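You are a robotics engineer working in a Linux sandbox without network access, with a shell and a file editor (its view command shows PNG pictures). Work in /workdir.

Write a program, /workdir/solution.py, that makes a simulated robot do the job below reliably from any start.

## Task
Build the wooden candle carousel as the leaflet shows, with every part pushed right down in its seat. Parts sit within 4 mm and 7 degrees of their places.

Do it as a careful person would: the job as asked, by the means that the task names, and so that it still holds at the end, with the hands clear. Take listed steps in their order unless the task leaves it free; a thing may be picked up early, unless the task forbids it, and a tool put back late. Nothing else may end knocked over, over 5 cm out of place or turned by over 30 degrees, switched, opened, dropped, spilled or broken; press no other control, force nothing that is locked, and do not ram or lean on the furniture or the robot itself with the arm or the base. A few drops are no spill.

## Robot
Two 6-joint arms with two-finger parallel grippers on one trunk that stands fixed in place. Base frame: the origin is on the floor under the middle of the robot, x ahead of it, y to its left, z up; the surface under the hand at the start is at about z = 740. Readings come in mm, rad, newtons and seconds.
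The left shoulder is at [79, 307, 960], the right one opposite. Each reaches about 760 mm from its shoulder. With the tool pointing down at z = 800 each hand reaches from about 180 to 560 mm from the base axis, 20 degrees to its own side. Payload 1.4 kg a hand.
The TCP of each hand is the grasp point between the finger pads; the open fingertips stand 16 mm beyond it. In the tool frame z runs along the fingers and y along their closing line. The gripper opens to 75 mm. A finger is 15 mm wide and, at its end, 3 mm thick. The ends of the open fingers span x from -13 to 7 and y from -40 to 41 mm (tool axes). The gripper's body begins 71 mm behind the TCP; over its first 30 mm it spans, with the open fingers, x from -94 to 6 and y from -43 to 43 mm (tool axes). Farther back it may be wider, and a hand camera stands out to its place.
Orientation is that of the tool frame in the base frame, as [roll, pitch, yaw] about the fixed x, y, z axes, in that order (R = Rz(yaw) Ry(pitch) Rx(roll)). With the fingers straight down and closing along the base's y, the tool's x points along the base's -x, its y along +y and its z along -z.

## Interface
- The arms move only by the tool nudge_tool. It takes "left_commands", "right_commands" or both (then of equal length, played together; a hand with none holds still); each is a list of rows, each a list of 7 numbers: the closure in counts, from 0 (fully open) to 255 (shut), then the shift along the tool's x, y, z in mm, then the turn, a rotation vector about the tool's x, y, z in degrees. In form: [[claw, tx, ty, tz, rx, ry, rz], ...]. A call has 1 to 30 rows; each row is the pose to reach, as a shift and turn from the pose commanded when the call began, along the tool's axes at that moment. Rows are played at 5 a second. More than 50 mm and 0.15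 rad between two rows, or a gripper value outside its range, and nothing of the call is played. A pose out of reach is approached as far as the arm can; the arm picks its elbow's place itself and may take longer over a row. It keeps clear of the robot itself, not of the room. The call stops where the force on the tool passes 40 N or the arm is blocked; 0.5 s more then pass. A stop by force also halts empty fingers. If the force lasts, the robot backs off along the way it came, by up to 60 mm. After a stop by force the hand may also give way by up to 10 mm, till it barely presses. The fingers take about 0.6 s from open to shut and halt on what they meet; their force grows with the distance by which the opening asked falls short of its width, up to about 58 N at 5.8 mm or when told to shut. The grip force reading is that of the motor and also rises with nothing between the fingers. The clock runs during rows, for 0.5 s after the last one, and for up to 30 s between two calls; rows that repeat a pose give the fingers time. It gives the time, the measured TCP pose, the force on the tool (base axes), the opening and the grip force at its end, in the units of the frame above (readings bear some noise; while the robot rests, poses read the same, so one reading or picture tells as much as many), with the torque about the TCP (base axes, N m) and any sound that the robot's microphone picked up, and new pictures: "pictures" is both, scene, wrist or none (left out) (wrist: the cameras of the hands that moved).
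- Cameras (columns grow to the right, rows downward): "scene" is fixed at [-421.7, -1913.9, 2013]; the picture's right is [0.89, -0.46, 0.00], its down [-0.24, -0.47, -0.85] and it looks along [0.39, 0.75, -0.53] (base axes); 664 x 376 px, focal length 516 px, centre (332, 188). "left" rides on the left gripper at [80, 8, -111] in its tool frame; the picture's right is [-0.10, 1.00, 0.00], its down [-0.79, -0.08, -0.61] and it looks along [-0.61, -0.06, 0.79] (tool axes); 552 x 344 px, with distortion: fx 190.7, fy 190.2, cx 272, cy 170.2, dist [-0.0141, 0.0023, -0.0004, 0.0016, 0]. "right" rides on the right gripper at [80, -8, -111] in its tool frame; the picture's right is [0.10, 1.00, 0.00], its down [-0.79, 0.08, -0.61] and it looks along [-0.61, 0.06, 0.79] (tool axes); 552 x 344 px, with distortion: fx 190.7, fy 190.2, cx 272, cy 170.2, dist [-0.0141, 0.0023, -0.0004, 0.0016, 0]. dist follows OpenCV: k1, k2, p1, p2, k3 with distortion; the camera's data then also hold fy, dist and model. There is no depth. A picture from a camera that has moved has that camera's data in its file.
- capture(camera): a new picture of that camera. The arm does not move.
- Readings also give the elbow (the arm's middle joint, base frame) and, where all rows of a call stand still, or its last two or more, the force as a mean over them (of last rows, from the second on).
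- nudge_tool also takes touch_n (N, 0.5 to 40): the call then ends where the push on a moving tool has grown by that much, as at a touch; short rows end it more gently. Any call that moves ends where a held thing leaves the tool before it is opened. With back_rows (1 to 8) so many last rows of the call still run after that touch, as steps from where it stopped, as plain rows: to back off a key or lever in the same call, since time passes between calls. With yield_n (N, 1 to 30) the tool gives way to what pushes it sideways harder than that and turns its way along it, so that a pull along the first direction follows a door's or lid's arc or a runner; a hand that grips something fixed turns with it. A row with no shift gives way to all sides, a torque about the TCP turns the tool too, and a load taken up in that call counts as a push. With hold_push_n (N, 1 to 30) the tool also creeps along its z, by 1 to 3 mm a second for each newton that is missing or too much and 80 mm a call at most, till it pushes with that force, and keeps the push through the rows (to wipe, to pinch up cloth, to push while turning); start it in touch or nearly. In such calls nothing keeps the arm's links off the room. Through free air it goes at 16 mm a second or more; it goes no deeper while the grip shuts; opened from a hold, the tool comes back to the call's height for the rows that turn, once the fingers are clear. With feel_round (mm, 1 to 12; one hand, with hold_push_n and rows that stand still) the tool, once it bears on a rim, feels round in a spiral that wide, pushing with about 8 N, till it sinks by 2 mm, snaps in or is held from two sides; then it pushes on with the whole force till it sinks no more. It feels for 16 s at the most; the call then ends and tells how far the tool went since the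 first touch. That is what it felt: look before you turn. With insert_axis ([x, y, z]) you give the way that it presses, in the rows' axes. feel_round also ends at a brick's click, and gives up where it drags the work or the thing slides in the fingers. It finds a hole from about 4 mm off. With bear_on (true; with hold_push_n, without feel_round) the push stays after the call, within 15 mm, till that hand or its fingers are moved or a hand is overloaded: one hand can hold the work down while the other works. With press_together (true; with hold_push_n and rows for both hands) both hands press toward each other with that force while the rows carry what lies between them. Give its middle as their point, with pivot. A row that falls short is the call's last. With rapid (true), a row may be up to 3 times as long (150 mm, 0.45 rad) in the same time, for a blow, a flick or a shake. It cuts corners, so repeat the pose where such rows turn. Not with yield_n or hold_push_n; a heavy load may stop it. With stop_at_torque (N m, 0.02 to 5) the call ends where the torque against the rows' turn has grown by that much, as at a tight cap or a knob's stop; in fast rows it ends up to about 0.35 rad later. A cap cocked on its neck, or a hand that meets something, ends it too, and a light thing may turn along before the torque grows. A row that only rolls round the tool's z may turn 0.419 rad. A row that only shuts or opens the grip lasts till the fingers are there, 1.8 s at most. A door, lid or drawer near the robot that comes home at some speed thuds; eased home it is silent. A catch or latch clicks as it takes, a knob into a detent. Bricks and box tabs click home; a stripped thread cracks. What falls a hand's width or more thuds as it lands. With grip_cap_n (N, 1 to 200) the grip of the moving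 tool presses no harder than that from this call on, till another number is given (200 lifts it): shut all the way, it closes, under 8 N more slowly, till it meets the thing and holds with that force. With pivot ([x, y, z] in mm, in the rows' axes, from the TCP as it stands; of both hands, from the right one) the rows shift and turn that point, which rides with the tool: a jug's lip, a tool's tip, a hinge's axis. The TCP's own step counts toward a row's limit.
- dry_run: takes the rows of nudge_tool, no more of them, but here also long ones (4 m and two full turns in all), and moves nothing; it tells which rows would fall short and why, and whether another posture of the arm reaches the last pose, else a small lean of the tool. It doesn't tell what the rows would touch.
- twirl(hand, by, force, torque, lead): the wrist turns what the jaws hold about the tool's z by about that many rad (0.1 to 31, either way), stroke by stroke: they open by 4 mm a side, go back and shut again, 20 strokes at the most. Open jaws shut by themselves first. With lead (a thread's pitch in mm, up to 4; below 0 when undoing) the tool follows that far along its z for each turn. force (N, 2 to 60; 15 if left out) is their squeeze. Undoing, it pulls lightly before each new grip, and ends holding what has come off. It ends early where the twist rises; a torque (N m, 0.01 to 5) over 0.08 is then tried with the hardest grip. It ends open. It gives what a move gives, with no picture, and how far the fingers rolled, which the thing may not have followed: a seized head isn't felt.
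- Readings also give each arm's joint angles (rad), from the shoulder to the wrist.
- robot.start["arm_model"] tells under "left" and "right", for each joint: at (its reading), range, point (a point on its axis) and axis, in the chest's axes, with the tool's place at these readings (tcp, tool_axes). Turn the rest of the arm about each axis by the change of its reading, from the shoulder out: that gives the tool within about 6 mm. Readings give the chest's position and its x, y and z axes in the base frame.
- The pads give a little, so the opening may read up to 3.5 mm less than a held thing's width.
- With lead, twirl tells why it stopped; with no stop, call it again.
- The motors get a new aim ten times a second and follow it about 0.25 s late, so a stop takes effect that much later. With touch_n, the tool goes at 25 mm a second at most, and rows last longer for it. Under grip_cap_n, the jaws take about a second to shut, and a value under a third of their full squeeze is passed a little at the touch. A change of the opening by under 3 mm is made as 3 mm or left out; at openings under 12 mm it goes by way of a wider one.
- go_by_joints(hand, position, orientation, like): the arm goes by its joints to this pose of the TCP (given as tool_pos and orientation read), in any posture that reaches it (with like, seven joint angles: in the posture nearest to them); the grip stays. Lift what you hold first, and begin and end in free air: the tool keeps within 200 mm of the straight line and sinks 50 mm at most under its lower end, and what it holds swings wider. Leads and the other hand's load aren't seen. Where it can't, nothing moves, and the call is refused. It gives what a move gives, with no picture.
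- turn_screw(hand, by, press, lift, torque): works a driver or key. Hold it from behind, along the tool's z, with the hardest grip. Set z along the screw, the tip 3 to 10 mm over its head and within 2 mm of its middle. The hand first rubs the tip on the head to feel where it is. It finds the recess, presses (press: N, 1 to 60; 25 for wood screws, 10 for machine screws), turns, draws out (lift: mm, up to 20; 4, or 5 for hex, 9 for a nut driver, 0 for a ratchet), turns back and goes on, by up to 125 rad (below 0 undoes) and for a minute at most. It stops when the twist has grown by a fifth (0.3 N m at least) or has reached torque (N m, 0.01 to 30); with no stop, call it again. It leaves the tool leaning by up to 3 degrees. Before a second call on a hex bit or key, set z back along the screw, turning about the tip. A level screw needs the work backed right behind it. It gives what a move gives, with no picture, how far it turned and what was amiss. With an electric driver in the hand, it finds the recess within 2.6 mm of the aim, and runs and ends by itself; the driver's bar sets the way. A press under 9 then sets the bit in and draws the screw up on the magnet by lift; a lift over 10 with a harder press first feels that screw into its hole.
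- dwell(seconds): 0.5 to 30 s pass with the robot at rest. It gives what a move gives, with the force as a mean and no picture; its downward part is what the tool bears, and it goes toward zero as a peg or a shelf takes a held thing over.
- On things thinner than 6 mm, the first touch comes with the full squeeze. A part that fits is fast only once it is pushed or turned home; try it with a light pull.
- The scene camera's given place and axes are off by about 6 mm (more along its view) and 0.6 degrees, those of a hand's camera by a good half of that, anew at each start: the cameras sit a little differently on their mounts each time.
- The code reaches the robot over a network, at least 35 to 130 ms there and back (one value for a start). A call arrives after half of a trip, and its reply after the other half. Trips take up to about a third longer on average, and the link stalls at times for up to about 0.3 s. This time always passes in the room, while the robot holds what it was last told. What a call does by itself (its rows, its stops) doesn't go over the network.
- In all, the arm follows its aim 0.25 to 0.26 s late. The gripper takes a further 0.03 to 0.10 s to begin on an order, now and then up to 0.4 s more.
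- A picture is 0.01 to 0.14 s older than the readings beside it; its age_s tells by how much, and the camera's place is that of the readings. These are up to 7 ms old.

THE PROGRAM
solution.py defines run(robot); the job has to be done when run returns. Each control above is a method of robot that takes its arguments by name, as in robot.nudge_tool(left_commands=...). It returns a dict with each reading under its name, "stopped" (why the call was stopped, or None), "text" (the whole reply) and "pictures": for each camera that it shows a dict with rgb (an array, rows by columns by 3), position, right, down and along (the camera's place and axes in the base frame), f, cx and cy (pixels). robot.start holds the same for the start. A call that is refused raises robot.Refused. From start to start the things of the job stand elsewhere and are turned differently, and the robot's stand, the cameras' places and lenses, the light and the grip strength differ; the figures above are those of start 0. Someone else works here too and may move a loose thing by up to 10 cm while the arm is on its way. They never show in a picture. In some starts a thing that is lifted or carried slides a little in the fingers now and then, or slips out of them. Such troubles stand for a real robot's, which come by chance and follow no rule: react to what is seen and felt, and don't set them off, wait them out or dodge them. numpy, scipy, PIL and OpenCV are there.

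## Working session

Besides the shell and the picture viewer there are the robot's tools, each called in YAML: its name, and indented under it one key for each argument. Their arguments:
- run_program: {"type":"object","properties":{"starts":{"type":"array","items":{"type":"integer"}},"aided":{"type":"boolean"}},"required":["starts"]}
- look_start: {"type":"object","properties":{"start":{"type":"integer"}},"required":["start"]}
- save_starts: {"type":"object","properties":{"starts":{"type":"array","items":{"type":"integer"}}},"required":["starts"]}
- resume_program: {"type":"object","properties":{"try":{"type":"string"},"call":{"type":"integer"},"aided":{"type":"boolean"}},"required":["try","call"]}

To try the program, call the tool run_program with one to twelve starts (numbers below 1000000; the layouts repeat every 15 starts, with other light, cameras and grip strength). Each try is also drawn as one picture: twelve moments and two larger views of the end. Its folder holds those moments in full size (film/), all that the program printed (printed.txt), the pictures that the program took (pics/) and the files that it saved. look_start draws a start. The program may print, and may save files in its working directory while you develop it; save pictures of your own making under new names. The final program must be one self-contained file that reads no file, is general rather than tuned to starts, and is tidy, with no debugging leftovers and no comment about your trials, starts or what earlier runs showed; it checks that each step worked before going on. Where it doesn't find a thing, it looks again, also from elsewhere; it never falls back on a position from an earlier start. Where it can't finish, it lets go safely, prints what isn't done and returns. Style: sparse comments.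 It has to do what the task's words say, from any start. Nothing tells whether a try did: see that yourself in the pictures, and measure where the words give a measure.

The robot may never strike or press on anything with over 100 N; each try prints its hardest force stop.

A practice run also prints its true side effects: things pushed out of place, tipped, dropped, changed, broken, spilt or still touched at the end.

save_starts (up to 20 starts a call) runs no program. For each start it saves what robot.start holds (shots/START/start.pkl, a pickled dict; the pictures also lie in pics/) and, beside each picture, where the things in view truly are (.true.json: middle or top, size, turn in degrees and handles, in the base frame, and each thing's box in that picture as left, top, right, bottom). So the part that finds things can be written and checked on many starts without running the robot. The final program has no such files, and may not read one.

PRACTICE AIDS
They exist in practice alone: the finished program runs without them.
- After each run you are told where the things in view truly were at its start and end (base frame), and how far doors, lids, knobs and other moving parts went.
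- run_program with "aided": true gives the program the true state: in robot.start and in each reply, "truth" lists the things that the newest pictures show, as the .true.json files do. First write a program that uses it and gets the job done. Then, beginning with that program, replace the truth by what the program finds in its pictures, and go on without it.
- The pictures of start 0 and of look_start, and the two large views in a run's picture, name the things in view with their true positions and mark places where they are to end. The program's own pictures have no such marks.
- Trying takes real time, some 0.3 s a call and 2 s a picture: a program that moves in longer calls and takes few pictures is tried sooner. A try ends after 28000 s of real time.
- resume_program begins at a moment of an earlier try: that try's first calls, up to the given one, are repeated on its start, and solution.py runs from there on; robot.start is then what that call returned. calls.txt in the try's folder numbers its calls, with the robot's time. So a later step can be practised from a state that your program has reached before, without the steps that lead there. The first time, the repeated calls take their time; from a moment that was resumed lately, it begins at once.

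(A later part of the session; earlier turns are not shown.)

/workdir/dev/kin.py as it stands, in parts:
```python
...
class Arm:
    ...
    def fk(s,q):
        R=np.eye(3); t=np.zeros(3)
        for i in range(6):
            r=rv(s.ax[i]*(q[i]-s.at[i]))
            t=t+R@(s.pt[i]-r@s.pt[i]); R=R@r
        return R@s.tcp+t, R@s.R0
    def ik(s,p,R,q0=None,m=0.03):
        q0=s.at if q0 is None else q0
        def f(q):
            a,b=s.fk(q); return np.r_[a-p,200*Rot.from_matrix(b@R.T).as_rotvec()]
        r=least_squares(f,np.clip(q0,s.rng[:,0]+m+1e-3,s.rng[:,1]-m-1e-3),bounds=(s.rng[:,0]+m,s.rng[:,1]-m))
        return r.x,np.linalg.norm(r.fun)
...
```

View /workdir/v/a.png

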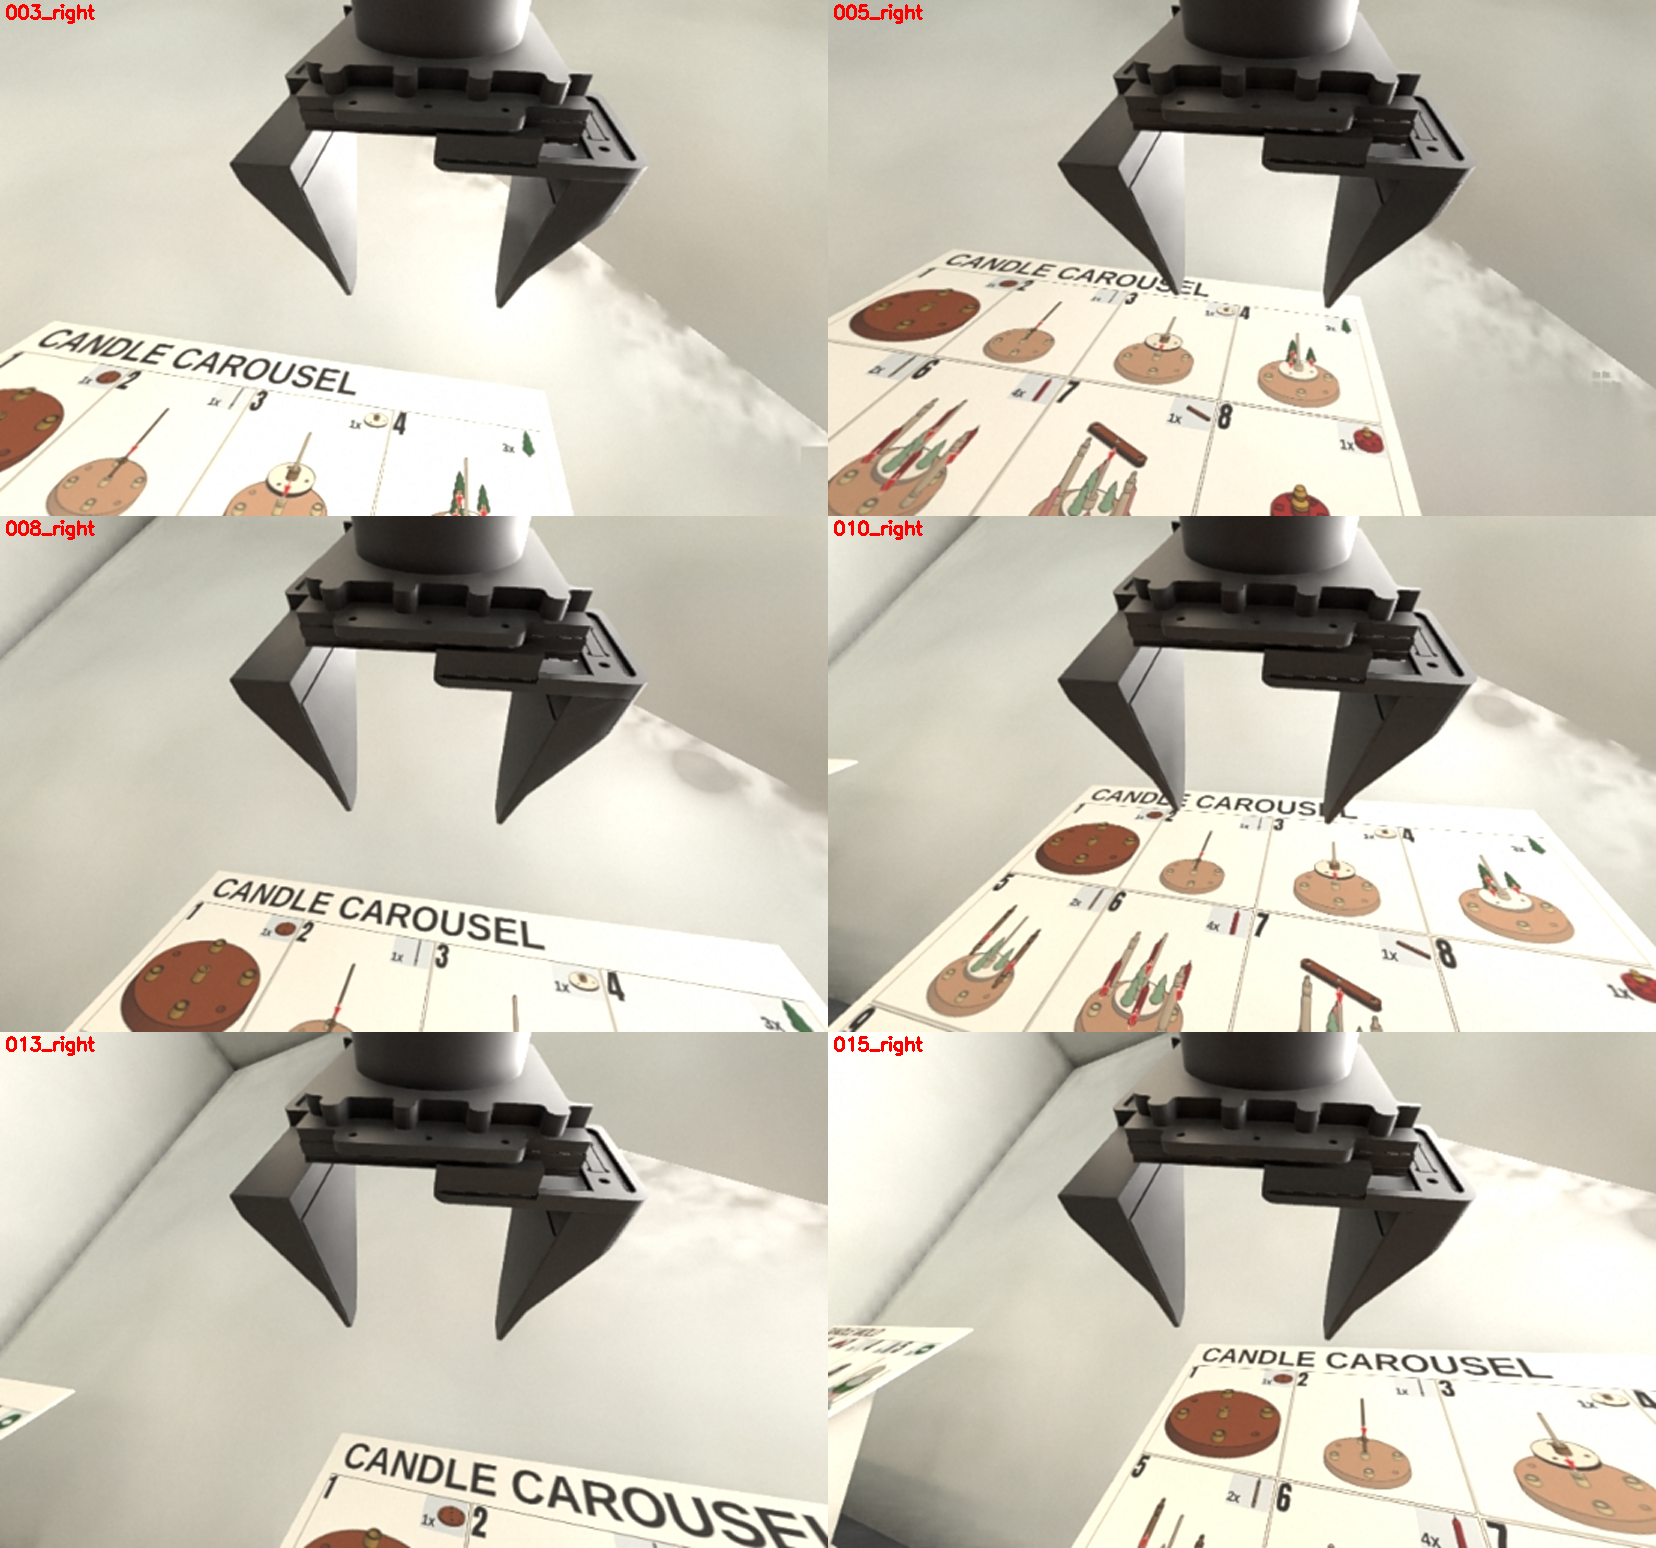

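View /workdir/v/b.png

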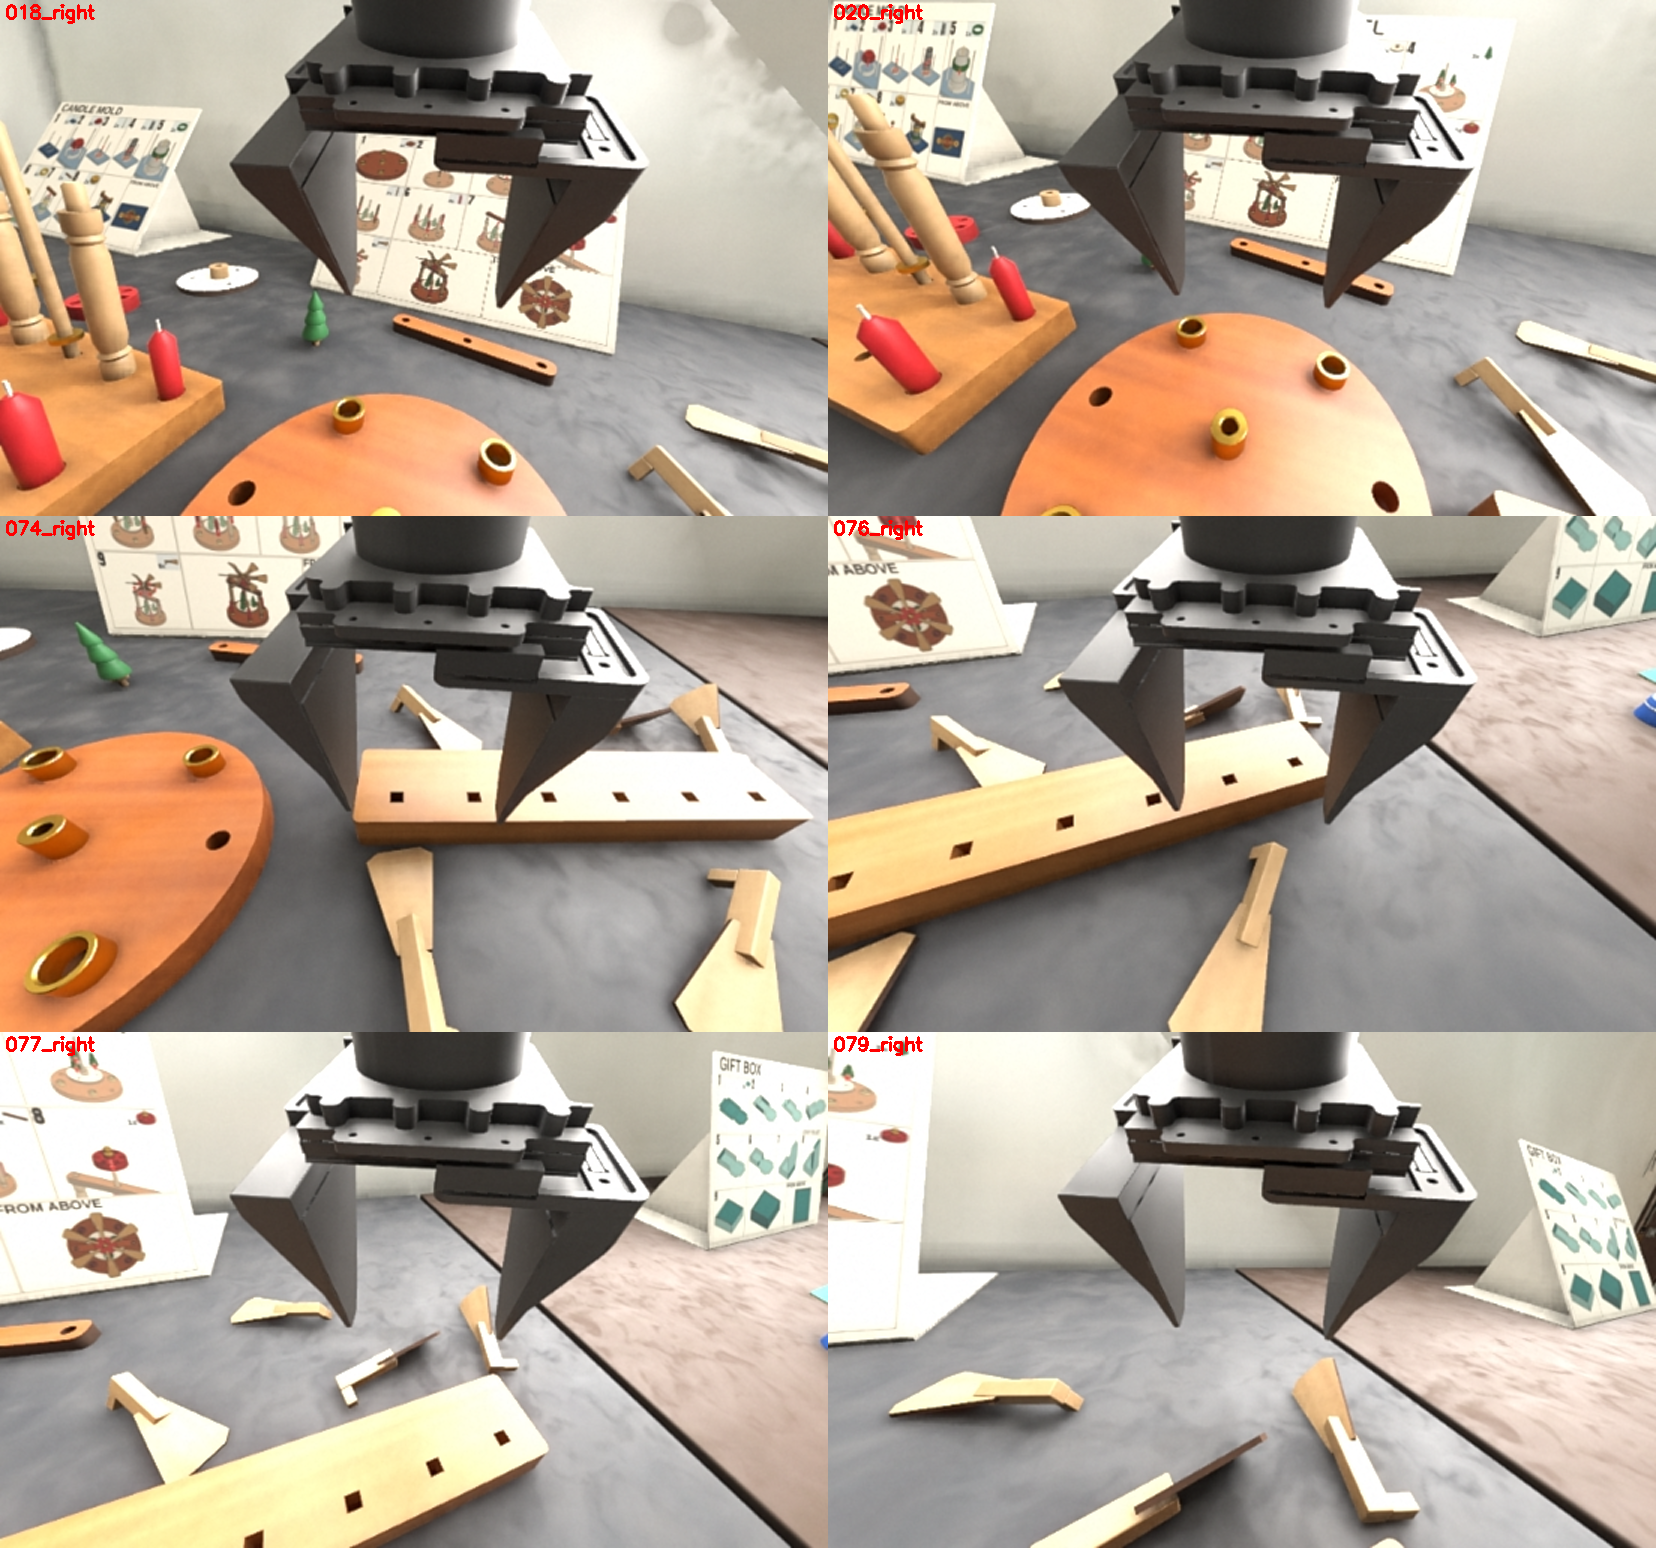

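```bash
cd /workdir; cat > dev/an1.py <<'E'
import pickle,sys,numpy as np
sys.path.insert(0,'dev')
from kin import *
np.set_printoptions(suppress=True,linewidth=200,precision=1)
st,L=pickle.load(open('runs/003_start7/log.pkl','rb'))
A=Arm(st,'right')
for side,p,R,r in L:
    q=np.array(r['right_joint angles'])[A.idx]
    P,RR=A.fk(q)
    Rm=Rot.from_euler('xyz',r['right_orientation']).as_matrix()
    qc,e=A.ik(p,R,q,m=0)
    qm,e2=A.ik(np.array(r['right_tool_pos']),Rm,q,m=0)
    print(p,'fk',(P-r['right_tool_pos']),'qc',qc*1000,'dq',(qm-qc)*1000,round(e,1))
E
python3 dev/an1.py
```

```text
[ 450. -250. 1000.] fk [ 0.2 -0.5  0.1] qc [ 133.1  148.9 1625.5  843.9 1593.7   39.7] dq [ -5.6   9.1  -4.   10.1 -10.5  -7.4] 0.0
[ 700. -300. 1000.] fk [ 0.3  0.2 -0. ] qc [   0.3  656.2 1336.1  -72.5 1571.1    0.1] dq [  1.  -16.5  13.4  18.8   1.5   2.7] 0.0
[ 750. -300. 1010.] fk [ 0.2 -0.3  1.1] qc [   0.2  875.9  946.3   62.7 1571.1    0.1] dq [  2.7 -14.3 -10.5   1.5   7.2   3.2] 0.0
[ 730. -300.  930.] fk [ 0.2 -0.2  0.4] qc [   0.2  851.  1315.4 -281.6 1571.1    0.1] dq [  1.9 -16.8  -9.4  12.8   4.5   3.1] 0.0
[ 680. -300. 1000.] fk [ 0.1  0.5 -0.6] qc [   0.3  575.4 1466.8 -122.4 1571.1    0.1] dq [  1.1  13.6 -11.   -7.9   0.7   2.6] 0.0
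[ 700. -190. 1000.] fk [-0.   0.1  0. ] qc [ 174.4  696.6 1268.9  -45.7 1588.3    6.4] dq [ -1.7 -15.7  17.9 -14.4  -5.4  -2.3] 0.0
[ 750. -190. 1010.] fk [ 0.1 -0.  -0.1] qc [ 158.9  930.1  847.4  107.3 1573.7    0.9] dq [  7.2  -4.6 -38.2  18.4   7.4   3.2] 0.0
[ 730. -190.  930.] fk [ 0.  -0.1 -0.4] qc [ 164.8  888.3 1246.5 -249.9 1579.3    2.8] dq [ 1.4 -6.1 -9.2  6.9  0.9  1. ] 0.0
[ 680. -190. 1000.] fk [ 0.1 -0.  -0.6] qc [ 181.5  614.1 1404.8  -99.  1595.     8.8] dq [ -5.   14.8  -6.  -24.1 -10.4  -4.2] 0.0
[ 700.  -80. 1000.] fk [ 0.3 -0.5 -0.1] qc [ 338.3  827.  1043.7   49.2 1602.6   11.6] dq [ -4.1 -17.7  18.3 -17.   -8.   -3.2] 0.0
[ 750.  -80. 1010.] fk [ 0.1  0.1 -0.7] qc [ 309.9 1243.8  240.2  399.6 1575.9    1.7] dq [  4.3 -18.7  47.4  -6.7   5.    3.5] 0.4
[730. -80. 930.] fk [-0.2  0.2 -0.2] qc [ 320.8 1011.8 1013.9 -140.9 1586.3    5. ] dq [ -2.4 -39.5  29.2 -28.1  -6.    0.4] 0.0
[ 680.  -80. 1000.] fk [ 0.  -0.3  0.2] qc [ 351.2  735.2 1203.5  -18.5 1614.7   16. ] dq [ -3.5  12.4  -4.4 -20.4  -5.2  -4.4] 0.0
[ 480. -208.  950.] fk [ 0.  -0.8 -0.2] qc [ 220.8  299.2 1638.9  680.3 1593.9   40.1] dq [  6.2  12.5  -5.7 -14.    6.4   0.8] 0.0
[ 480. -208.  860.] fk [ 0.3 -0.5 -0.2] qc [ 220.8  398.7 1876.7  342.9 1593.9   40.1] dq [  5.6 -19.8  -3.8  13.5   6.8   1.1] 0.0
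[ 470. -208.  830.] fk [-0.2 -0.1 -0.3] qc [ 221.1  606.3 1626.4  647.2 1582.8   45. ] dq [  1.9 -14.    8.8  -4.8   3.5  -2.2] 0.0
[ 471. -208.  830.] fk [-0.1 -0.2 -0.1] qc [ 220.6  609.8 1620.7  649.4 1582.7   44.5] dq [  1.8 -13.8   7.   -5.2   3.5  -2.3] 0.0
[ 472. -208.  830.] fk [ 0.4 -0.3 -0.2] qc [ 220.1  613.2 1615.   651.7 1582.6   44. ] dq [  2.7 -11.9   8.3  -8.4   3.8  -1.5] 0.0
[ 473. -208.  830.] fk [ 0.5 -0.2 -0.1] qc [ 219.5  616.7 1609.3  654.  1582.4   43.5] dq [  3.  -10.7   6.3  -7.7   3.8  -1.2] 0.0
[ 474. -208.  830.] fk [-0.5 -0.3 -0.5] qc [ 219.   620.1 1603.6  656.2 1582.3   43. ] dq [  3.4 -14.5  12.7 -12.2   4.8   2.1] 0.0
[ 476. -208.  830.] fk [-0.3 -0.2 -0.1] qc [ 218.   627.1 1592.   660.8 1582.    42. ] dq [  4.1 -10.1   5.   -6.9   4.9   2.8] 0.0
[ 478. -208.  830.] fk [-0.3 -0.  -0. ] qc [ 217.   634.  1580.4  665.5 1581.8   41.1] dq [  4.8 -11.6   7.7 -10.1   4.9   2.5] 0.0
[ 476. -208.  830.] fk [-0.1 -0.1 -0.3] qc [ 218.   627.1 1592.   660.8 1582.    42. ] dq [ 4.1 -5.  -3.7 -5.3  4.7  1.8] 0.0
[ 474. -208.  830.] fk [ 0.1  0.2 -0.1] qc [ 219.   620.1 1603.6  656.2 1582.3   43. ] dq [  2.4   1.9 -13.1   1.1   4.1   0.2] 0.0
[ 473. -208.  830.] fk [-0.2 -0.2 -0.1] qc [ 219.5  616.7 1609.3  654.  1582.4   43.5] dq [  2.5   4.1 -14.2   1.1   4.1   0.4] 0.0
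[ 472. -208.  830.] fk [-0.1 -0.2 -0.3] qc [ 220.1  613.2 1615.   651.7 1582.6   44. ] dq [  2.    9.2 -17.    6.7   3.6  -0.1] 0.0
[ 471. -208.  830.] fk [ 0.2 -0.1 -0.3] qc [ 220.6  609.8 1620.7  649.4 1582.7   44.5] dq [  1.3   9.9 -12.4   6.5   3.2  -0.7] 0.0
[ 470. -208.  830.] fk [ 0.4 -0.1 -0. ] qc [ 221.1  606.3 1626.4  647.2 1582.8   45. ] dq [  0.8  13.  -11.4   7.4   2.9  -1.2] 0.0
[ 468. -208.  830.] fk [-0.5 -0.2 -0.8] qc [ 222.1  599.5 1637.7  642.7 1583.1   46. ] dq [  0.8  19.2 -11.9  10.6   3.2  -2. ] 0.0
[ 466. -208.  830.] fk [-0.7 -0.3 -0.4] qc [ 223.2  592.7 1648.9  638.4 1583.4   47.1] dq [  0.2  22.3 -13.4  16.1   3.8  -2.4] 0.0
[ 470. -208.  830.] fk [0.2 0.3 0.2] qc [ 221.1  606.3 1626.4  647.2 1582.8   45. ] dq [ 0.4  9.7  6.1  9.2  4.1 -1.3] 0.0
[ 470. -207.  830.] fk [-0.  -0.6 -0.5] qc [ 223.4  607.1 1625.1  647.7 1583.4   47.3] dq [ 1.   8.6  5.1  7.3  3.9 -2.8] 0.0
[ 470. -206.  830.] fk [-0.5 -0.4 -0.4] qc [ 225.7  607.9 1623.8  648.3 1584.    49.5] dq [-0.5  8.4  3.8  6.7  2.3 -5.1] 0.0
[ 470. -205.  830.] fk [-0.1 -0.5  0.1] qc [ 228.1  608.7 1622.5  648.8 1584.6   51.8] dq [-2.1  6.9  5.1  5.9  1.9 -6.7] 0.0
[ 470. -204.  830.] fk [-0.3  0.  -0.1] qc [ 230.4  609.5 1621.2  649.4 1585.2   54. ] dq [-3.9  5.2  7.   5.7  1.5 -8.4] 0.0
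[ 470. -202.  830.] fk [ 0.1 -0.3  0.2] qc [ 235.   611.2 1618.4  650.5 1586.4   58.5] dq [ -5.6   3.8   7.7   4.3   0.1 -10.1] 0.0
[ 470. -200.  830.] fk [0.2 0.  0.3] qc [ 239.6  612.8 1615.6  651.7 1587.6   62.9] dq [-3.9  1.8  9.4  2.5 -1.5 -8.5] 0.0
[ 470. -202.  830.] fk [ 0.4 -0.5  0.2] qc [ 235.   611.2 1618.4  650.5 1586.4   58.5] dq [-0.1  3.8  5.7  4.3 -0.5 -4.8] 0.0
[ 470. -204.  830.] fk [ 0.5 -0.7  0.1] qc [ 230.4  609.5 1621.2  649.4 1585.2   54. ] dq [ 0.9  4.2  4.6  4.   0.6 -1. ] 0.0
[ 470. -205.  830.] fk [ 0.4 -0.3  0.1] qc [ 228.1  608.7 1622.5  648.8 1584.6   51.8] dq [2.2 5.1 3.2 4.6 1.  0.3] 0.0
[ 470. -206.  830.] fk [ 0.1 -0.2  0.2] qc [ 225.7  607.9 1623.8  648.3 1584.    49.5] dq [4.1 7.  0.5 5.4 1.5 2.2] 0.0
[ 470. -207.  830.] fk [ 0.2 -0.7 -0.1] qc [ 223.4  607.1 1625.1  647.7 1583.4   47.3] dq [ 4.7  7.4 -1.6  7.1  2.1  4.7] 0.0
[ 470. -208.  830.] fk [ 0.1 -0.6 -0.2] qc [ 221.1  606.3 1626.4  647.2 1582.8   45. ] dq [ 4.8  8.3 -3.5  8.1  2.2  4.7] 0.0
[ 470. -210.  830.] fk [ 0.  -0.   0.1] qc [ 216.4  604.8 1629.   646.1 1581.6   40.5] dq [ 3.9  9.3 -3.7  6.5  4.6  5.8] 0.0
[ 470. -212.  830.] fk [-0.  -0.1 -0. ] qc [ 211.8  603.3 1631.5  645.1 1580.4   36. ] dq [ 4.4 10.7 -6.5  7.8  4.7  6.3] 0.0
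[ 470. -208.  830.] fk [ 0.1 -0.4 -0.1] qc [ 221.1  606.3 1626.4  647.2 1582.8   45. ] dq [-2.3  7.4 -1.5  6.   4.  -4.1] 0.0
[ 470. -208.  831.] fk [ 0.1 -0.6 -0.2] qc [ 221.1  604.8 1624.7  650.5 1582.8   45. ] dq [-1.9  9.  -0.1  3.2  4.1 -3.7] 0.0
[ 470. -208.  832.] fk [ 0.1 -0.8 -0.3] qc [ 221.1  603.2 1622.9  653.8 1582.8   45. ] dq [-1.4 10.5  1.2  0.3  4.2 -3.2] 0.0
[ 470. -208.  833.] fk [-0.  -0.8 -0.4] qc [ 221.1  601.7 1621.1  657.1 1582.8   45. ] dq [-1.5 12.2  2.2 -2.5  4.2 -3.3] 0.0
[ 470. -208.  834.] fk [-0.  -0.8 -0.5] qc [ 221.1  600.1 1619.4  660.5 1582.8   45. ] dq [-1.3 12.9  5.  -6.   4.  -4.1] 0.0
[ 470. -208.  836.] fk [ 0.1 -0.6 -0.2] qc [ 221.1  597.1 1615.7  667.2 1582.8   45. ] dq [-1.9 17.4  5.4 -4.9  3.3 -5.6] 0.0
[ 470. -208.  838.] fk [ 0.  -0.5  0. ] qc [ 221.1  594.1 1612.   673.8 1582.8   45. ] dq [-2.2 21.   4.1 -7.2  3.7 -4. ] 0.0
[ 470. -208.  836.] fk [-0.2  0.   0. ] qc [ 221.1  597.1 1615.7  667.2 1582.8   45. ] dq [-2.7 16.6  3.  -3.6  3.7 -4.4] 0.0
[ 470. -208.  834.] fk [-0.2  0.   0.1] qc [ 221.1  600.1 1619.4  660.5 1582.8   45. ] dq [-2.7 15.4 -3.3  5.9  3.6 -4.5] 0.0
[ 470. -208.  833.] fk [-0.2  0.2  0.1] qc [ 221.1  601.7 1621.1  657.1 1582.8   45. ] dq [-3.2 13.7 -4.9  9.2  3.5 -4.9] 0.0
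[ 470. -208.  832.] fk [-0.1 -0.3 -0.1] qc [ 221.1  603.2 1622.9  653.8 1582.8   45. ] dq [-2.7 10.3 -4.4 10.   3.7 -4.4] 0.0
[ 470. -208.  831.] fk [-0.2  0.1  0.1] qc [ 221.1  604.8 1624.7  650.5 1582.8   45. ] dq [-1.8 10.7 -8.6 15.9  3.4 -5.4] 0.0
[ 470. -208.  830.] fk [-0.4 -0.1 -0.5] qc [ 221.1  606.3 1626.4  647.2 1582.8   45. ] dq [-2.5  7.2 -8.  16.7  3.8 -4.2] 0.0
[ 470. -208.  828.] fk [-0.2 -0.2 -0.2] qc [ 221.1  609.5 1629.9  640.6 1582.8   45. ] dq [-0.8  4.2 -9.9 16.8  4.2 -3.6] 0.0
[ 470. -208.  826.] fk [ 0.1 -0.2 -0.4] qc [ 221.1  612.7 1633.2  634.  1582.8   45. ] dq [ -2.5  -0.3 -11.2  16.4   2.2  -4.4] 0.0
[ 470. -208.  830.] fk [ 0.1  0.1 -0.1] qc [ 221.1  606.3 1626.4  647.2 1582.8   45. ] dq [-2.1  6.1 -4.8  3.6  2.1 -4.9] 0.0
[ 400. -370.  830.] fk [-0.6  0.2 -0.5] qc [-199.5  578.7 1686.   876.8 1570.8  -24.9] dq [-3.1 -4.5  6.4 -6.9 -0.7  0.9] 0.0
[ 380. -370.  790.] fk [-0.2  0.2  0.1] qc [-210.2  593.2 1846.9  701.4 1570.8  -35.6] dq [  2.3 -13.7  -9.5  12.1   1.2   2.3] 0.0
[ 380. -527.  830.] fk [-0.2  0.1 -0.6] qc [-607.4  741.6 1409.8  990.  1570.8  -83.7] dq [  2.  -15.4  11.3  -8.3   4.6   2. ] 0.0
[ 370. -540.  790.] fk [ 0.  -0.1 -0.4] qc [-645.   803.4 1471.4  866.7 1570.8 -121.3] dq [  2.6 -14.3  -6.   12.7   4.7   4.6] 0.0
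[ 450. -540.  860.] fk [-0.1  0.1 -0.6] qc [-550.6  804.4 1160.4 1002.2 1566.1  -26.5] dq [ -6.7   4.9   4.2  -7.8   4.8 -10.6] 0.0
[ 540. -590.  810.] fk [-0.1 -0.3 -0.2] qc [-545.   961.9 1133.4  522.7 1560.1  -18.5] dq [ -4.9 -17.    8.3  17.2   5.3  -6.1] 0.0
[ 540. -400.  820.] fk [-0.2 -0.1 -0.1] qc [-208.2  672.3 1617.8  328.1 1554.   -29.1] dq [ -2.1  21.8 -11.5  14.4  -4.8  -4. ] 0.0
[ 400. -400.  950.] fk [-0.2 -0.3 -0.2] qc [-281.3  324.7 1548.8 1094.4 1552.3 -105.2] dq [  3.9   8.7  19.  -16.8  -3.5   5.6] 0.0
```

```bash
cd /workdir; cat > dev/lib0.py <<'E'
import numpy as np, os, pickle, time, sys
sys.path.insert(0,'/workdir/dev')
from kin import Arm
from scipy.spatial.transform import Rotation as Rot
def rv(v): return Rot.from_rotvec(v).as_matrix()
D=np.diag([-1.,1,-1])
def ori(yaw,tilt,roll=0):
    return rv([0,0,np.radians(yaw)])@rv([0,-np.radians(tilt),0])@D@rv([0,0,np.radians(roll)])
LOG=[]
class Hand:
    def __init__(s,robot,side):
        s.r=robot; s.side=side; s.read(robot.start); s.cp,s.cR=s.p.copy(),s.R.copy(); s.claw=0
        s.A=Arm(robot.start,side); s.sg=1 if side=='left' else -1
    def read(s,r):
        s.last=r; s.p=np.array(r[s.side+'_tool_pos']); s.R=Rot.from_euler('xyz',r[s.side+'_orientation']).as_matrix()
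        s.q=np.array(r[s.side+'_joint angles'])[[0,1,3,4,5,6]]
    def az(s,p): return np.degrees(np.arctan2(p[1]-300*s.sg,p[0]-60))
    def ok(s,p,R): return s.A.ik(np.array(p,float),R,s.q,m=0.06)[1]<0.5
    def go(s,p,R,pic='none',step=35,hold=1,tag='',**k):
        p=np.array(p,float)
        d=s.cR.T@(p-s.cp); w=Rot.from_matrix(s.cR.T@R).as_rotvec()
        n=int(max(np.linalg.norm(d)/step,np.linalg.norm(w)/0.12))+1
        rows=[[s.claw,*(d*t),*(np.degrees(w)*t)] for t in list(np.arange(1,n+1)/n)+[1]*hold]
        t=time.time()
        r=s.r.nudge_tool(**{s.side+'_commands':rows},pictures=pic,**k)
        s.cp,s.cR=p,R; s.read(r); LOG.append((s.side,p,R,r,tag))
        print(s.side,tag,'go',p.round(1),'err',(s.p-p).round(1),np.degrees(Rot.from_matrix(s.R@R.T).as_rotvec()).round(2),'F',r[s.side+'_force'],r['stopped'],r['time'],round(time.time()-t,2))
        return r
E
cat > solution.py <<'E'
import sys; sys.path.insert(0,'/workdir/dev')
from lib0 import *
def run(robot):
    rng=np.random.default_rng(1)
    L,R=Hand(robot,'left'),Hand(robot,'right')
    T={}
    for t in robot.start['truth']: T.setdefault(t['name'],[]).append(np.array(t['centre']))
    L.go([230,480,1020],ori(45,0)); R.go([230,-480,1020],ori(-45,0))
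    for h in (R,L):
        h.go([300,300*h.sg,1030],ori(0,10))
        poses=[]
        while len(poses)<36:
            p=np.array([rng.uniform(220,600),h.sg*rng.uniform(-120,520),rng.uniform(985,1050)])
            if h is R and p[1]<-250 and p[0]>330: p[2]=rng.uniform(830,960)
            Rr=ori(h.az(p)+rng.uniform(-35,35),rng.uniform(-10,40))@np.eye(3)
            Rr=ori(h.az(p),rng.uniform(-10,40))@rv([rng.uniform(-.35,.35),0,0])@rv([0,0,rng.uniform(-1.2,1.2)])
            if h.ok(p,Rr): poses.append((p,Rr))
        poses.sort(key=lambda a:a[0][1]*h.sg,reverse=True)
        for p,Rr in poses:
            if min(p[2],h.cp[2])<980 and (max(p[1],h.cp[1])>-250 or min(p[0],h.cp[0])<330) and h is R:
                m=(p+h.cp)/2; m[2]=1000; h.go(m,ori(h.az(m),25))
            h.go(p,Rr,'wrist',hold=2)
        h.go([300,300*h.sg,1030],ori(0,10))
        h.go([230,480*h.sg,1020],ori(45*h.sg,0))
    pickle.dump((robot.start,LOG),open('log.pkl','wb'))
E
```

```text
(no output)
```

run_program:
  starts: [7,12]
  aided: true

```text
start 7: the program ran to its end; ended at 233 s after 92 calls; force stops 0; side effects: none; picture: runs/004_start7/film.png
truly, at the start (base frame, mm): carousel base middle [430.0, -208.0, 758.0], turned -89.0 degrees; spindle middle [458.0, 68.0, 839.0], turned -90.0 degrees; white turntable middle [654.0, 151.0, 753.0], turned 98.0 degrees; green tree middle [354.0, 194.0, 771.0], turned 179.0 degrees; green tree middle [578.0, -67.0, 771.0], turned -8.0 degrees; green tree middle [327.0, 109.0, 771.0], turned -100.0 degrees; turned pillar middle [460.0, 120.0, 825.0], turned -90.0 degrees; turned pillar middle [460.0, 16.0, 825.0], turned -90.0 degrees; crossbar middle [635.0, -221.0, 747.0], turned -100.0 degrees; red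 hub middle [539.0, 188.0, 759.0], turned 141.0 degrees; vane middle [335.0, -369.0, 747.0], turned 8.0 degrees; vane middle [504.0, -386.0, 747.0], turned -141.0 degrees; vane middle [321.0, -527.0, 747.0], turned 138.0 degrees; vane middle [599.0, -469.0, 747.0], turned 59.0 degrees; vane middle [507.0, -656.0, 751.0], turned -16.0 degrees; vane middle [497.0, -554.0, 751.0], turned -81.0 degrees
truly, at the end (base frame, mm): carousel base middle [430.0, -208.0, 758.0], turned -89.0 degrees; spindle middle [458.0, 68.0, 839.0], turned -90.0 degrees; white turntable middle [654.0, 151.0, 753.0], turned 98.0 degrees; green tree middle [354.0, 194.0, 771.0], turned 179.0 degrees; green tree middle [578.0, -67.0, 771.0], turned -8.0 degrees; green tree middle [327.0, 109.0, 771.0], turned -100.0 degrees; turned pillar middle [460.0, 120.0, 825.0], turned -90.0 degrees; turned pillar middle [460.0, 16.0, 825.0], turned -90.0 degrees; crossbar middle [635.0, -221.0, 747.0], turned -100.0 degrees; red hub middle [539.0, 188.0, 759.0], turned 141.0 degrees; vane middle [335.0, -369.0, 747.0], turned 8.0 degrees; vane middle [504.0, -386.0, 747.0], turned -141.0 degrees; vane middle [321.0, -527.0, 747.0], turned 138.0 degrees; vane middle [599.0, -469.0, 747.0], turned 59.0 degrees; vane middle [507.0, -656.0, 751.0], turned -16.0 degrees; vane middle [497.0, -554.0, 751.0], turned -81.0 degrees
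  0.69 -0.4 ] F [1.3, 0.7, 0.9] None 169.0 4.1
left  go [ 240.   278.1 1025.9] err [3.4 2.2 1.6] [ 1.02 -1.28 -0.37] F [0.4, -0.1, 1.1] None 171.9 3.62
left  go [ 595.1  260.9 1022.5] err [-3.7  3.6  1.4] [0.16 0.39 1.1 ] F [-4.7, -1.1, -1.6] None 175.9 7.37
left  go [ 357.3  234.4 1045.2] err [ 4.4 -0.8  1.7] [-0.46 -0.64 -0.76] F [2.9, -0.1, 1.7] None 178.5 5.21
left  go [444.1 201.5 987.4] err [-1.2 -0.2  4.7] [ 0.77 -0.4  -0.45] F [-0.3, -0.7, 1.2] None 180.7 3.75
left  go [368.4 198.2 996.7] err [ 0.8 -0.8 -5.4] [-0.65  0.65  0.5 ] F [0.5, 0.4, -1.3] None 183.3 4.51
left  go [426.2 197.8 998.4] err [-0.6  2.   1.4] [ 0.12 -0.8   0.65] F [-3.7, 1.2, -2.9] None 186.7 6.16
left  go [581.7 191.1 988.5] err [-4.1 -0.7  1.5] [ 0.05  0.37 -0.68] F [-8.2, 3.3, -3.2] None 190.3 6.78
left  go [ 379.8  182.6 1037. ] err [4.8 0.5 1.6] [ 0.53 -1.    0.07] F [1.5, -0.2, 1.7] None 192.5 4.17
left  go [ 404.3  181.7 1041.7] err [-0.2  1.6  0.5] [-0.18 -0.52  0.6 ] F [-3.5, 1.2, -3.7] None 195.7 4.71
left  go [ 267.6  181.6 1029.7] err [-1.2  0.8  0.4] [-0.17  0.5  -0.48] F [1.9, 0.8, 2.3] None 198.8 4.46
left  go [ 550.   174.9 1029.7] err [ 0.9 -1.2  2.5] [ 0.56 -0.8   0.34] F [-6.4, -0.5, -4.2] None 201.6 4.46
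left  go [262.  165.1 992.1] err [ 1.8 -2.1 -0. ] [-0.65 -0.02  0.47] F [1.0, -1.2, 1.2] None 205.4 6.12
left  go [ 547.4  156.9 1002.8] err [-2.8 -1.2  2.4] [ 0.22 -0.3  -0.93] F [-4.4, 2.3, -2.8] None 208.4 4.9
left  go [ 409.6  144.8 1029.6] err [ 5.6  0.2 -1.7] [ 0.26 -0.55  0.37] F [2.0, -1.4, 1.9] None 210.4 3.89
left  go [ 302.1  127.8 1042.3] err [ 5.1 -1.8 -1. ] [-0.21 -0.46  1.04] F [2.8, -0.9, 1.5] None 213.8 6.57
left  go [293.2 115.2 986. ] err [ 2.2 -3.2  4.4] [-0.77 -1.08 -0.98] F [0.5, 0.5, 0.9] None 216.5 4.51
left  go [439.  112.5 999.5] err [-1.  -1.  -5.3] [0.3  0.63 0.3 ] F [2.2, -2.5, 0.5] None 219.3 5.43
left  go [ 335.    86.6 1024.4] err [ 5.6 -0.7  0.4] [ 0.38 -0.67  0.06] F [0.4, 0.2, 0.4] None 221.7 3.45
left  go [ 505.8  -29.2 1023.7] err [-1.2 -0.7 -0.5] [ 0.14 -0.38  0.37] F [-7.7, 2.8, -4.6] None 224.1 3.88
left  go [ 369.6  -32.2 1021.1] err [ 3.8 -2.9 -3.5] [-0.44  0.24 -0.37] F [3.4, -2.8, 1.2] None 226.3 3.74
left  go [247.  -72.4 989.5] err [-0.7 -2.7  4.9] [-1.58  0.24  0.27] F [-1.1, 1.5, -0.6] None 228.3 3.42
left  go [ 300.  300. 1030.] err [-0.5  1.1 -1.3] [ 0.49 -0.37  0.41] F [-3.1, -2.0, -1.9] None 231.2 2.94
left  go [ 230.  480. 1020.] err [-0.7 -0.8 -1.3] [ 0.35 -0.06  0.07] F [-1.3, -1.3, -2.1] None 233.4 2.59

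start 12: the program ran to its end; ended at 237 s after 92 calls; force stops 0; side effects: none; picture: runs/004_start12/film.png
truly, at the start (base frame, mm): carousel base middle [449.0, -198.0, 758.0], turned -76.0 degrees; spindle middle [475.0, 65.0, 839.0], turned -89.0 degrees; white turntable middle [570.0, -9.0, 753.0], turned -90.0 degrees; green tree middle [496.0, 212.0, 771.0], turned -11.0 degrees; green tree middle [338.0, 107.0, 771.0], turned -1.0 degrees; green tree middle [563.0, 192.0, 771.0], turned -109.0 degrees; turned pillar middle [476.0, 117.0, 825.0], turned -89.0 degrees; turned pillar middle [478.0, 13.0, 825.0], turned -89.0 degrees; crossbar middle [566.0, -474.0, 747.0], turned -76.0 degrees; red hub middle [651.0, 140.0, 759.0], turned 49.0 degrees; vane middle [342.0, -391.0, 748.0], turned 32.0 degrees; vane middle [617.0, -613.0, 747.0], turned -116.0 degrees; vane middle [544.0, -407.0, 761.0], turned -15.0 degrees; vane middle [644.0, -479.0, 747.0], turned -101.0 degrees; vane middle [446.0, -676.0, 751.0], turned -35.0 degrees; vane middle [340.0, -575.0, 751.0], turned 37.0 degrees
truly, at the end (base frame, mm): carousel base middle [449.0, -198.0, 758.0], turned -76.0 degrees; spindle middle [475.0, 65.0, 839.0], turned -89.0 degrees; white turntable middle [570.0, -9.0, 753.0], turned -90.0 degrees; green tree middle [496.0, 212.0, 771.0], turned -11.0 degrees; green tree middle [338.0, 107.0, 771.0], turned -1.0 degrees; green tree middle [563.0, 192.0, 771.0], turned -109.0 degrees; turned pillar middle [476.0, 117.0, 825.0], turned -89.0 degrees; turned pillar middle [478.0, 13.0, 825.0], turned -89.0 degrees; crossbar middle [566.0, -474.0, 747.0], turned -76.0 degrees; red hub middle [651.0, 140.0, 759.0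], turned 49.0 degrees; vane middle [342.0, -391.0, 748.0], turned 32.0 degrees; vane middle [617.0, -613.0, 747.0], turned -116.0 degrees; vane middle [544.0, -407.0, 761.0], turned -15.0 degrees; vane middle [644.0, -479.0, 747.0], turned -101.0 degrees; vane middle [446.0, -676.0, 751.0], turned -35.0 degrees; vane middle [340.0, -575.0, 751.0], turned 37.0 degrees
  0.7  -0.34] F [1.6, -0.5, 1.3] None 171.6 5.11
left  go [ 240.   278.1 1025.9] err [3.  0.5 2.3] [ 1.02 -1.49 -0.34] F [0.4, -0.8, 1.1] None 174.6 4.09
left  go [ 595.1  260.9 1022.5] err [-1.4  0.7  1.2] [-0.03  0.03  0.62] F [-2.6, 1.3, -1.6] None 178.6 5.98
left  go [ 357.3  234.4 1045.2] err [ 3.8 -0.8  1.8] [-0.51 -0.48 -0.24] F [2.9, -0.6, 1.4] None 181.2 5.15
left  go [444.1 201.5 987.4] err [-0.1  0.2  6. ] [ 0.53 -0.57 -0.24] F [-0.6, -0.6, 1.4] None 183.4 4.44
left  go [368.4 198.2 996.7] err [ 0.   1.  -5.9] [-0.09  0.75  0.38] F [-0.1, 1.3, -1.3] None 186.0 4.79
left  go [426.2 197.8 998.4] err [0.8 2.6 2. ] [-0.   -0.59  0.34] F [-4.2, 1.2, -2.1] None 189.4 6.16
left  go [581.7 191.1 988.5] err [-4.2  0.3  2.6] [-0.04  0.54 -0.41] F [-3.8, 0.8, -1.3] None 193.1 7.23
left  go [ 379.8  182.6 1037. ] err [ 4.2  4.2 -0.5] [ 0.57 -0.17  0.28] F [2.0, 0.3, 1.1] None 195.3 3.58
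left  go [ 404.3  181.7 1041.7] err [1.1 1.  0.7] [-0.21 -0.57  0.6 ] F [1.4, 0.1, 1.4] None 198.5 6.33
left  go [ 267.6  181.6 1029.7] err [ 1.  -0.9 -0.1] [ 0.22  0.46 -0.27] F [1.6, 1.2, 2.1] None 201.7 4.68
left  go [ 550.   174.9 1029.7] err [-1.  -0.7  4.7] [ 0.19 -0.74  0.03] F [-6.0, 0.5, -3.1] None 204.5 5.09
left  go [262.  165.1 992.1] err [ 0.9 -4.1 -0.9] [-0.81 -0.01  0.61] F [1.5, -2.3, 1.0] None 208.3 7.23
left  go [ 547.4  156.9 1002.8] err [-3.5 -0.9  2.4] [-0.12 -0.22 -0.79] F [-2.4, 1.8, -1.2] None 211.3 5.39
left  go [ 409.6  144.8 1029.6] err [ 6.7  0.  -2.4] [ 0.15 -0.32  0.37] F [3.5, -1.5, 0.6] None 213.3 4.08
left  go [ 302.1  127.8 1042.3] err [ 3.7 -2.1 -1.7] [ 0.01 -0.4   0.75] F [2.4, -1.6, 2.0] None 216.8 5.71
left  go [293.2 115.2 986. ] err [ 1.  -2.5  4.1] [-0.8  -1.2  -0.81] F [0.4, -1.0, 1.3] None 219.6 4.13
left  go [439.  112.5 999.5] err [-2.2 -1.5 -3.8] [0.37 0.77 0.17] F [1.5, -2.6, 1.0] None 222.4 5.1
left  go [ 335.    86.6 1024.4] err [ 5.4 -0.9  0.1] [ 0.29 -0.62  0.07] F [2.0, -2.0, 0.9] None 224.8 3.42
left  go [ 505.8  -29.2 1023.7] err [-0.6  0.8 -1.4] [ 0.22 -0.22  0.14] F [-8.2, 4.9, -4.9] None 227.2 4.22
left  go [ 369.6  -32.2 1021.1] err [ 2.2 -0.7 -6.2] [ 0.09  0.36 -0.43] F [3.0, -3.2, 1.6] None 229.4 3.32
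left  go [247.  -72.4 989.5] err [ 0.3 -1.8  3.6] [-1.5   0.21  0.23] F [-0.1, -0.8, 0.6] None 231.4 2.97
left  go [ 300.  300. 1030.] err [-0.1  0.6 -1.3] [ 0.6  -0.48  0.2 ] F [-2.2, -0.4, -2.8] None 234.4 4.18
left  go [ 230.  480. 1020.] err [ 0.  -2.3 -0.4] [ 0.06 -0.35 -0.28] F [-3.3, -3.9, -4.5] None 236.6 3.15
```

```bash
cd /workdir; ls runs; head -20 runs/004*/printed.txt
```

```text
002_start1
003_start7
004_start12
004_start7
==> runs/004_start12/printed.txt <==
left  go [ 230.  480. 1020.] err [ 0.5  1.2 -1. ] [ 0.15  0.14 -0.68] F [-0.7, -0.5, -2.8] None 2.2 2.63
right  go [ 230. -480. 1020.] err [-3.4  4.3  0.6] [0.14 0.27 0.1 ] F [-1.5, 2.0, -1.7] None 4.4 2.8
right  go [ 300. -300. 1030.] err [-6.6 -0.9 -1.4] [0.32 1.12 0.14] F [-0.5, -0.6, -0.9] None 6.6 2.53
right  go [ 299.8 -514.7 1032.2] err [-2.8  3.9 -2.2] [ 0.2   0.65 -0.13] F [-2.0, 2.3, -1.3] None 9.6 6.01
right  go [ 369.3 -506.7 1000. ] err [-5.2  1.6 -2.5] [0.53 0.36 0.37] F [-3.4, 2.2, -3.0] None 11.0 2.28
right  go [ 438.8 -498.7  938.9] err [-2.   1.5  2.1] [ 0.25 -0.56 -0.74] F [-2.8, 1.1, -1.2] None 13.2 3.48
right  go [ 414.5 -488.3  953.3] err [-0.2 -0.5 -2.8] [-0.13  1.21  0.56] F [3.2, -1.7, 0.1] None 15.6 3.78
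right  go [ 371.7 -487.2 1000. ] err [ 1.8  3.  -4.8] [ 1.21  0.43 -0.12] F [0.6, 0.0, -1.4] None 16.8 1.88
right  go [ 328.9 -486.2 1047.5] err [ 3.1 -0.  -8.1] [ 0.31  0.9  -0.41] F [0.4, 0.9, -1.7] None 18.6 3.69
right  go [ 350.3 -486.1 1000. ] err [ 0.3 -1.1  3.8] [-0.08 -0.47  0.23] F [-2.6, -0.7, 0.6] None 20.3 2.28
right  go [ 371.7 -486.1  906. ] err [-2.2  0.6  0.8] [-0.69 -0.    0.81] F [-2.2, 2.9, -1.0] None 23.6 5.61
right  go [ 475.9 -468.2  945.1] err [ -4.9  -1.6 -11.4] [ 1.1   2.01 -0.72] F [0.1, -1.2, -2.8] None 26.0 4.61
right  go [ 383.9 -435.1  935.3] err [ 0.2 -0.1 -5.6] [ 0.62  0.6  -0.67] F [4.5, -0.5, -0.6] None 29.8 5.67
right  go [ 306.  -421.9 1000. ] err [-0.4  0.3 -1. ] [-0.28  0.92  0.48] F [2.1, 0.1, 2.1] None 32.2 3.56
right  go [ 228.2 -408.8  989. ] err [ 1.8 -1.5  2.1] [-0.25 -0.51 -0.34] F [1.9, 0.8, 1.7] None 34.6 4.9
right  go [ 243.8 -408.3  995.7] err [-0.3  0.5 -1.9] [-0.63  0.28  0.46] F [1.7, 1.5, 0.3] None 36.8 3.42
right  go [ 411.4 -404.1 1000. ] err [ 0.7  2.1 -0.3] [ 0.04 -0.53  0.52] F [-4.1, 0.3, -0.9] None 38.6 2.72
right  go [ 579.1 -400.   855.7] err [ 0.5 -3.7  3.9] [-0.41 -0.8  -0.85] F [-4.1, 0.6, -1.0] None 41.4 5.37
right  go [ 439.  -395.5  866.8] err [ 3.3  0.7 -6.6] [0.31 0.39 0.66] F [3.4, -0.3, 0.1] None 45.6 6.62
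right  go [ 462.9 -395.2  849.6] err [-2.3 -1.5 -5.5] [-0.11  1.11 -0.84] F [2.3, 0.0, 0.2] None 50.0 6.61

==> runs/004_start7/printed.txt <==
left  go [ 230.  480. 1020.] err [-0.9  1.  -0.8] [ 0.55 -0.02 -0.62] F [2.4, 0.1, 0.2] None 2.2 2.61
right  go [ 230. -480. 1020.] err [ 1.  -0.1 -0.2] [-0.63 -0.5  -0.3 ] F [-1.9, 3.1, -1.3] None 4.3 2.78
right  go [ 300. -300. 1030.] err [-5.1  1.  -2.7] [0.6  1.41 0.42] F [-1.2, -1.1, -1.1] None 6.5 2.54
right  go [ 299.8 -514.7 1032.2] err [-5.2  4.5 -2.6] [ 0.66  0.72 -0.14] F [-1.1, 3.4, -2.1] None 9.5 5.58
right  go [ 369.3 -506.7 1000. ] err [-5.   3.2 -1.2] [0.59 0.73 0.47] F [-4.7, 2.7, -3.3] None 10.9 1.51
right  go [ 438.8 -498.7  938.9] err [-4.3  2.1  0.9] [ 0.71  0.31 -0.67] F [-3.1, 1.4, -1.5] None 13.1 3.06
right  go [ 414.5 -488.3  953.3] err [ 0.6  0.4 -4.2] [-0.15  1.37  0.44] F [2.6, -1.8, 0.9] None 15.4 3.49
right  go [ 371.7 -487.2 1000. ] err [ 2.6  2.4 -7.3] [ 0.9   0.42 -0.07] F [-0.1, 0.7, -1.7] None 16.6 1.34
right  go [ 328.9 -486.2 1047.5] err [ 1.9 -1.  -6.6] [ 0.38  0.66 -0.24] F [1.0, 1.0, -1.9] None 18.4 3.8
right  go [ 350.3 -486.1 1000. ] err [-1.2  0.6  4.2] [ 0.05 -0.08  0.3 ] F [-1.9, -0.4, 0.7] None 20.0 2.25
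right  go [ 371.7 -486.1  906. ] err [1.5 0.2 2.7] [-1.05 -0.64  0.49] F [-1.2, 0.7, 0.9] None 23.1 5.35
right  go [ 475.9 -468.2  945.1] err [-2.5 -0.8 -8.2] [ 0.55  1.54 -0.69] F [1.9, -1.1, 1.1] None 25.5 4.35
right  go [ 383.9 -435.1  935.3] err [ 2.5 -0.4 -4.7] [ 0.43  0.1  -0.61] F [2.0, -0.5, 0.1] None 29.3 7.49
right  go [ 306.  -421.9 1000. ] err [-0.2  0.  -1. ] [0.01 1.04 0.17] F [1.7, -0.6, 0.9] None 31.7 2.78
right  go [ 228.2 -408.8  989. ] err [ 3.9 -2.2  3. ] [-0.43 -0.64 -0.37] F [1.7, 0.2, 0.8] None 34.1 5.15
right  go [ 243.8 -408.3  995.7] err [-0.2 -0.9 -1.9] [-0.67  0.12  0.35] F [-1.2, 1.9, -1.8] None 36.3 3.61
right  go [ 411.4 -404.1 1000. ] err [-4.8  0.9 -0.9] [0.41 0.38 0.33] F [-2.5, 0.1, -1.9] None 38.1 2.64
right  go [ 579.1 -400.   855.7] err [-0.6 -1.8  5.1] [-0.16 -0.52 -0.72] F [-5.0, 1.1, -0.6] None 40.8 4.68
right  go [ 439.  -395.5  866.8] err [ 3.8  2.2 -6. ] [0.58 0.16 0.92] F [4.1, -1.0, -0.8] None 45.0 7.37
right  go [ 462.9 -395.2  849.6] err [-3.4 -2.2 -5. ] [-0.47  1.4  -0.56] F [4.0, 0.0, 0.9] None 49.4 7.84
```

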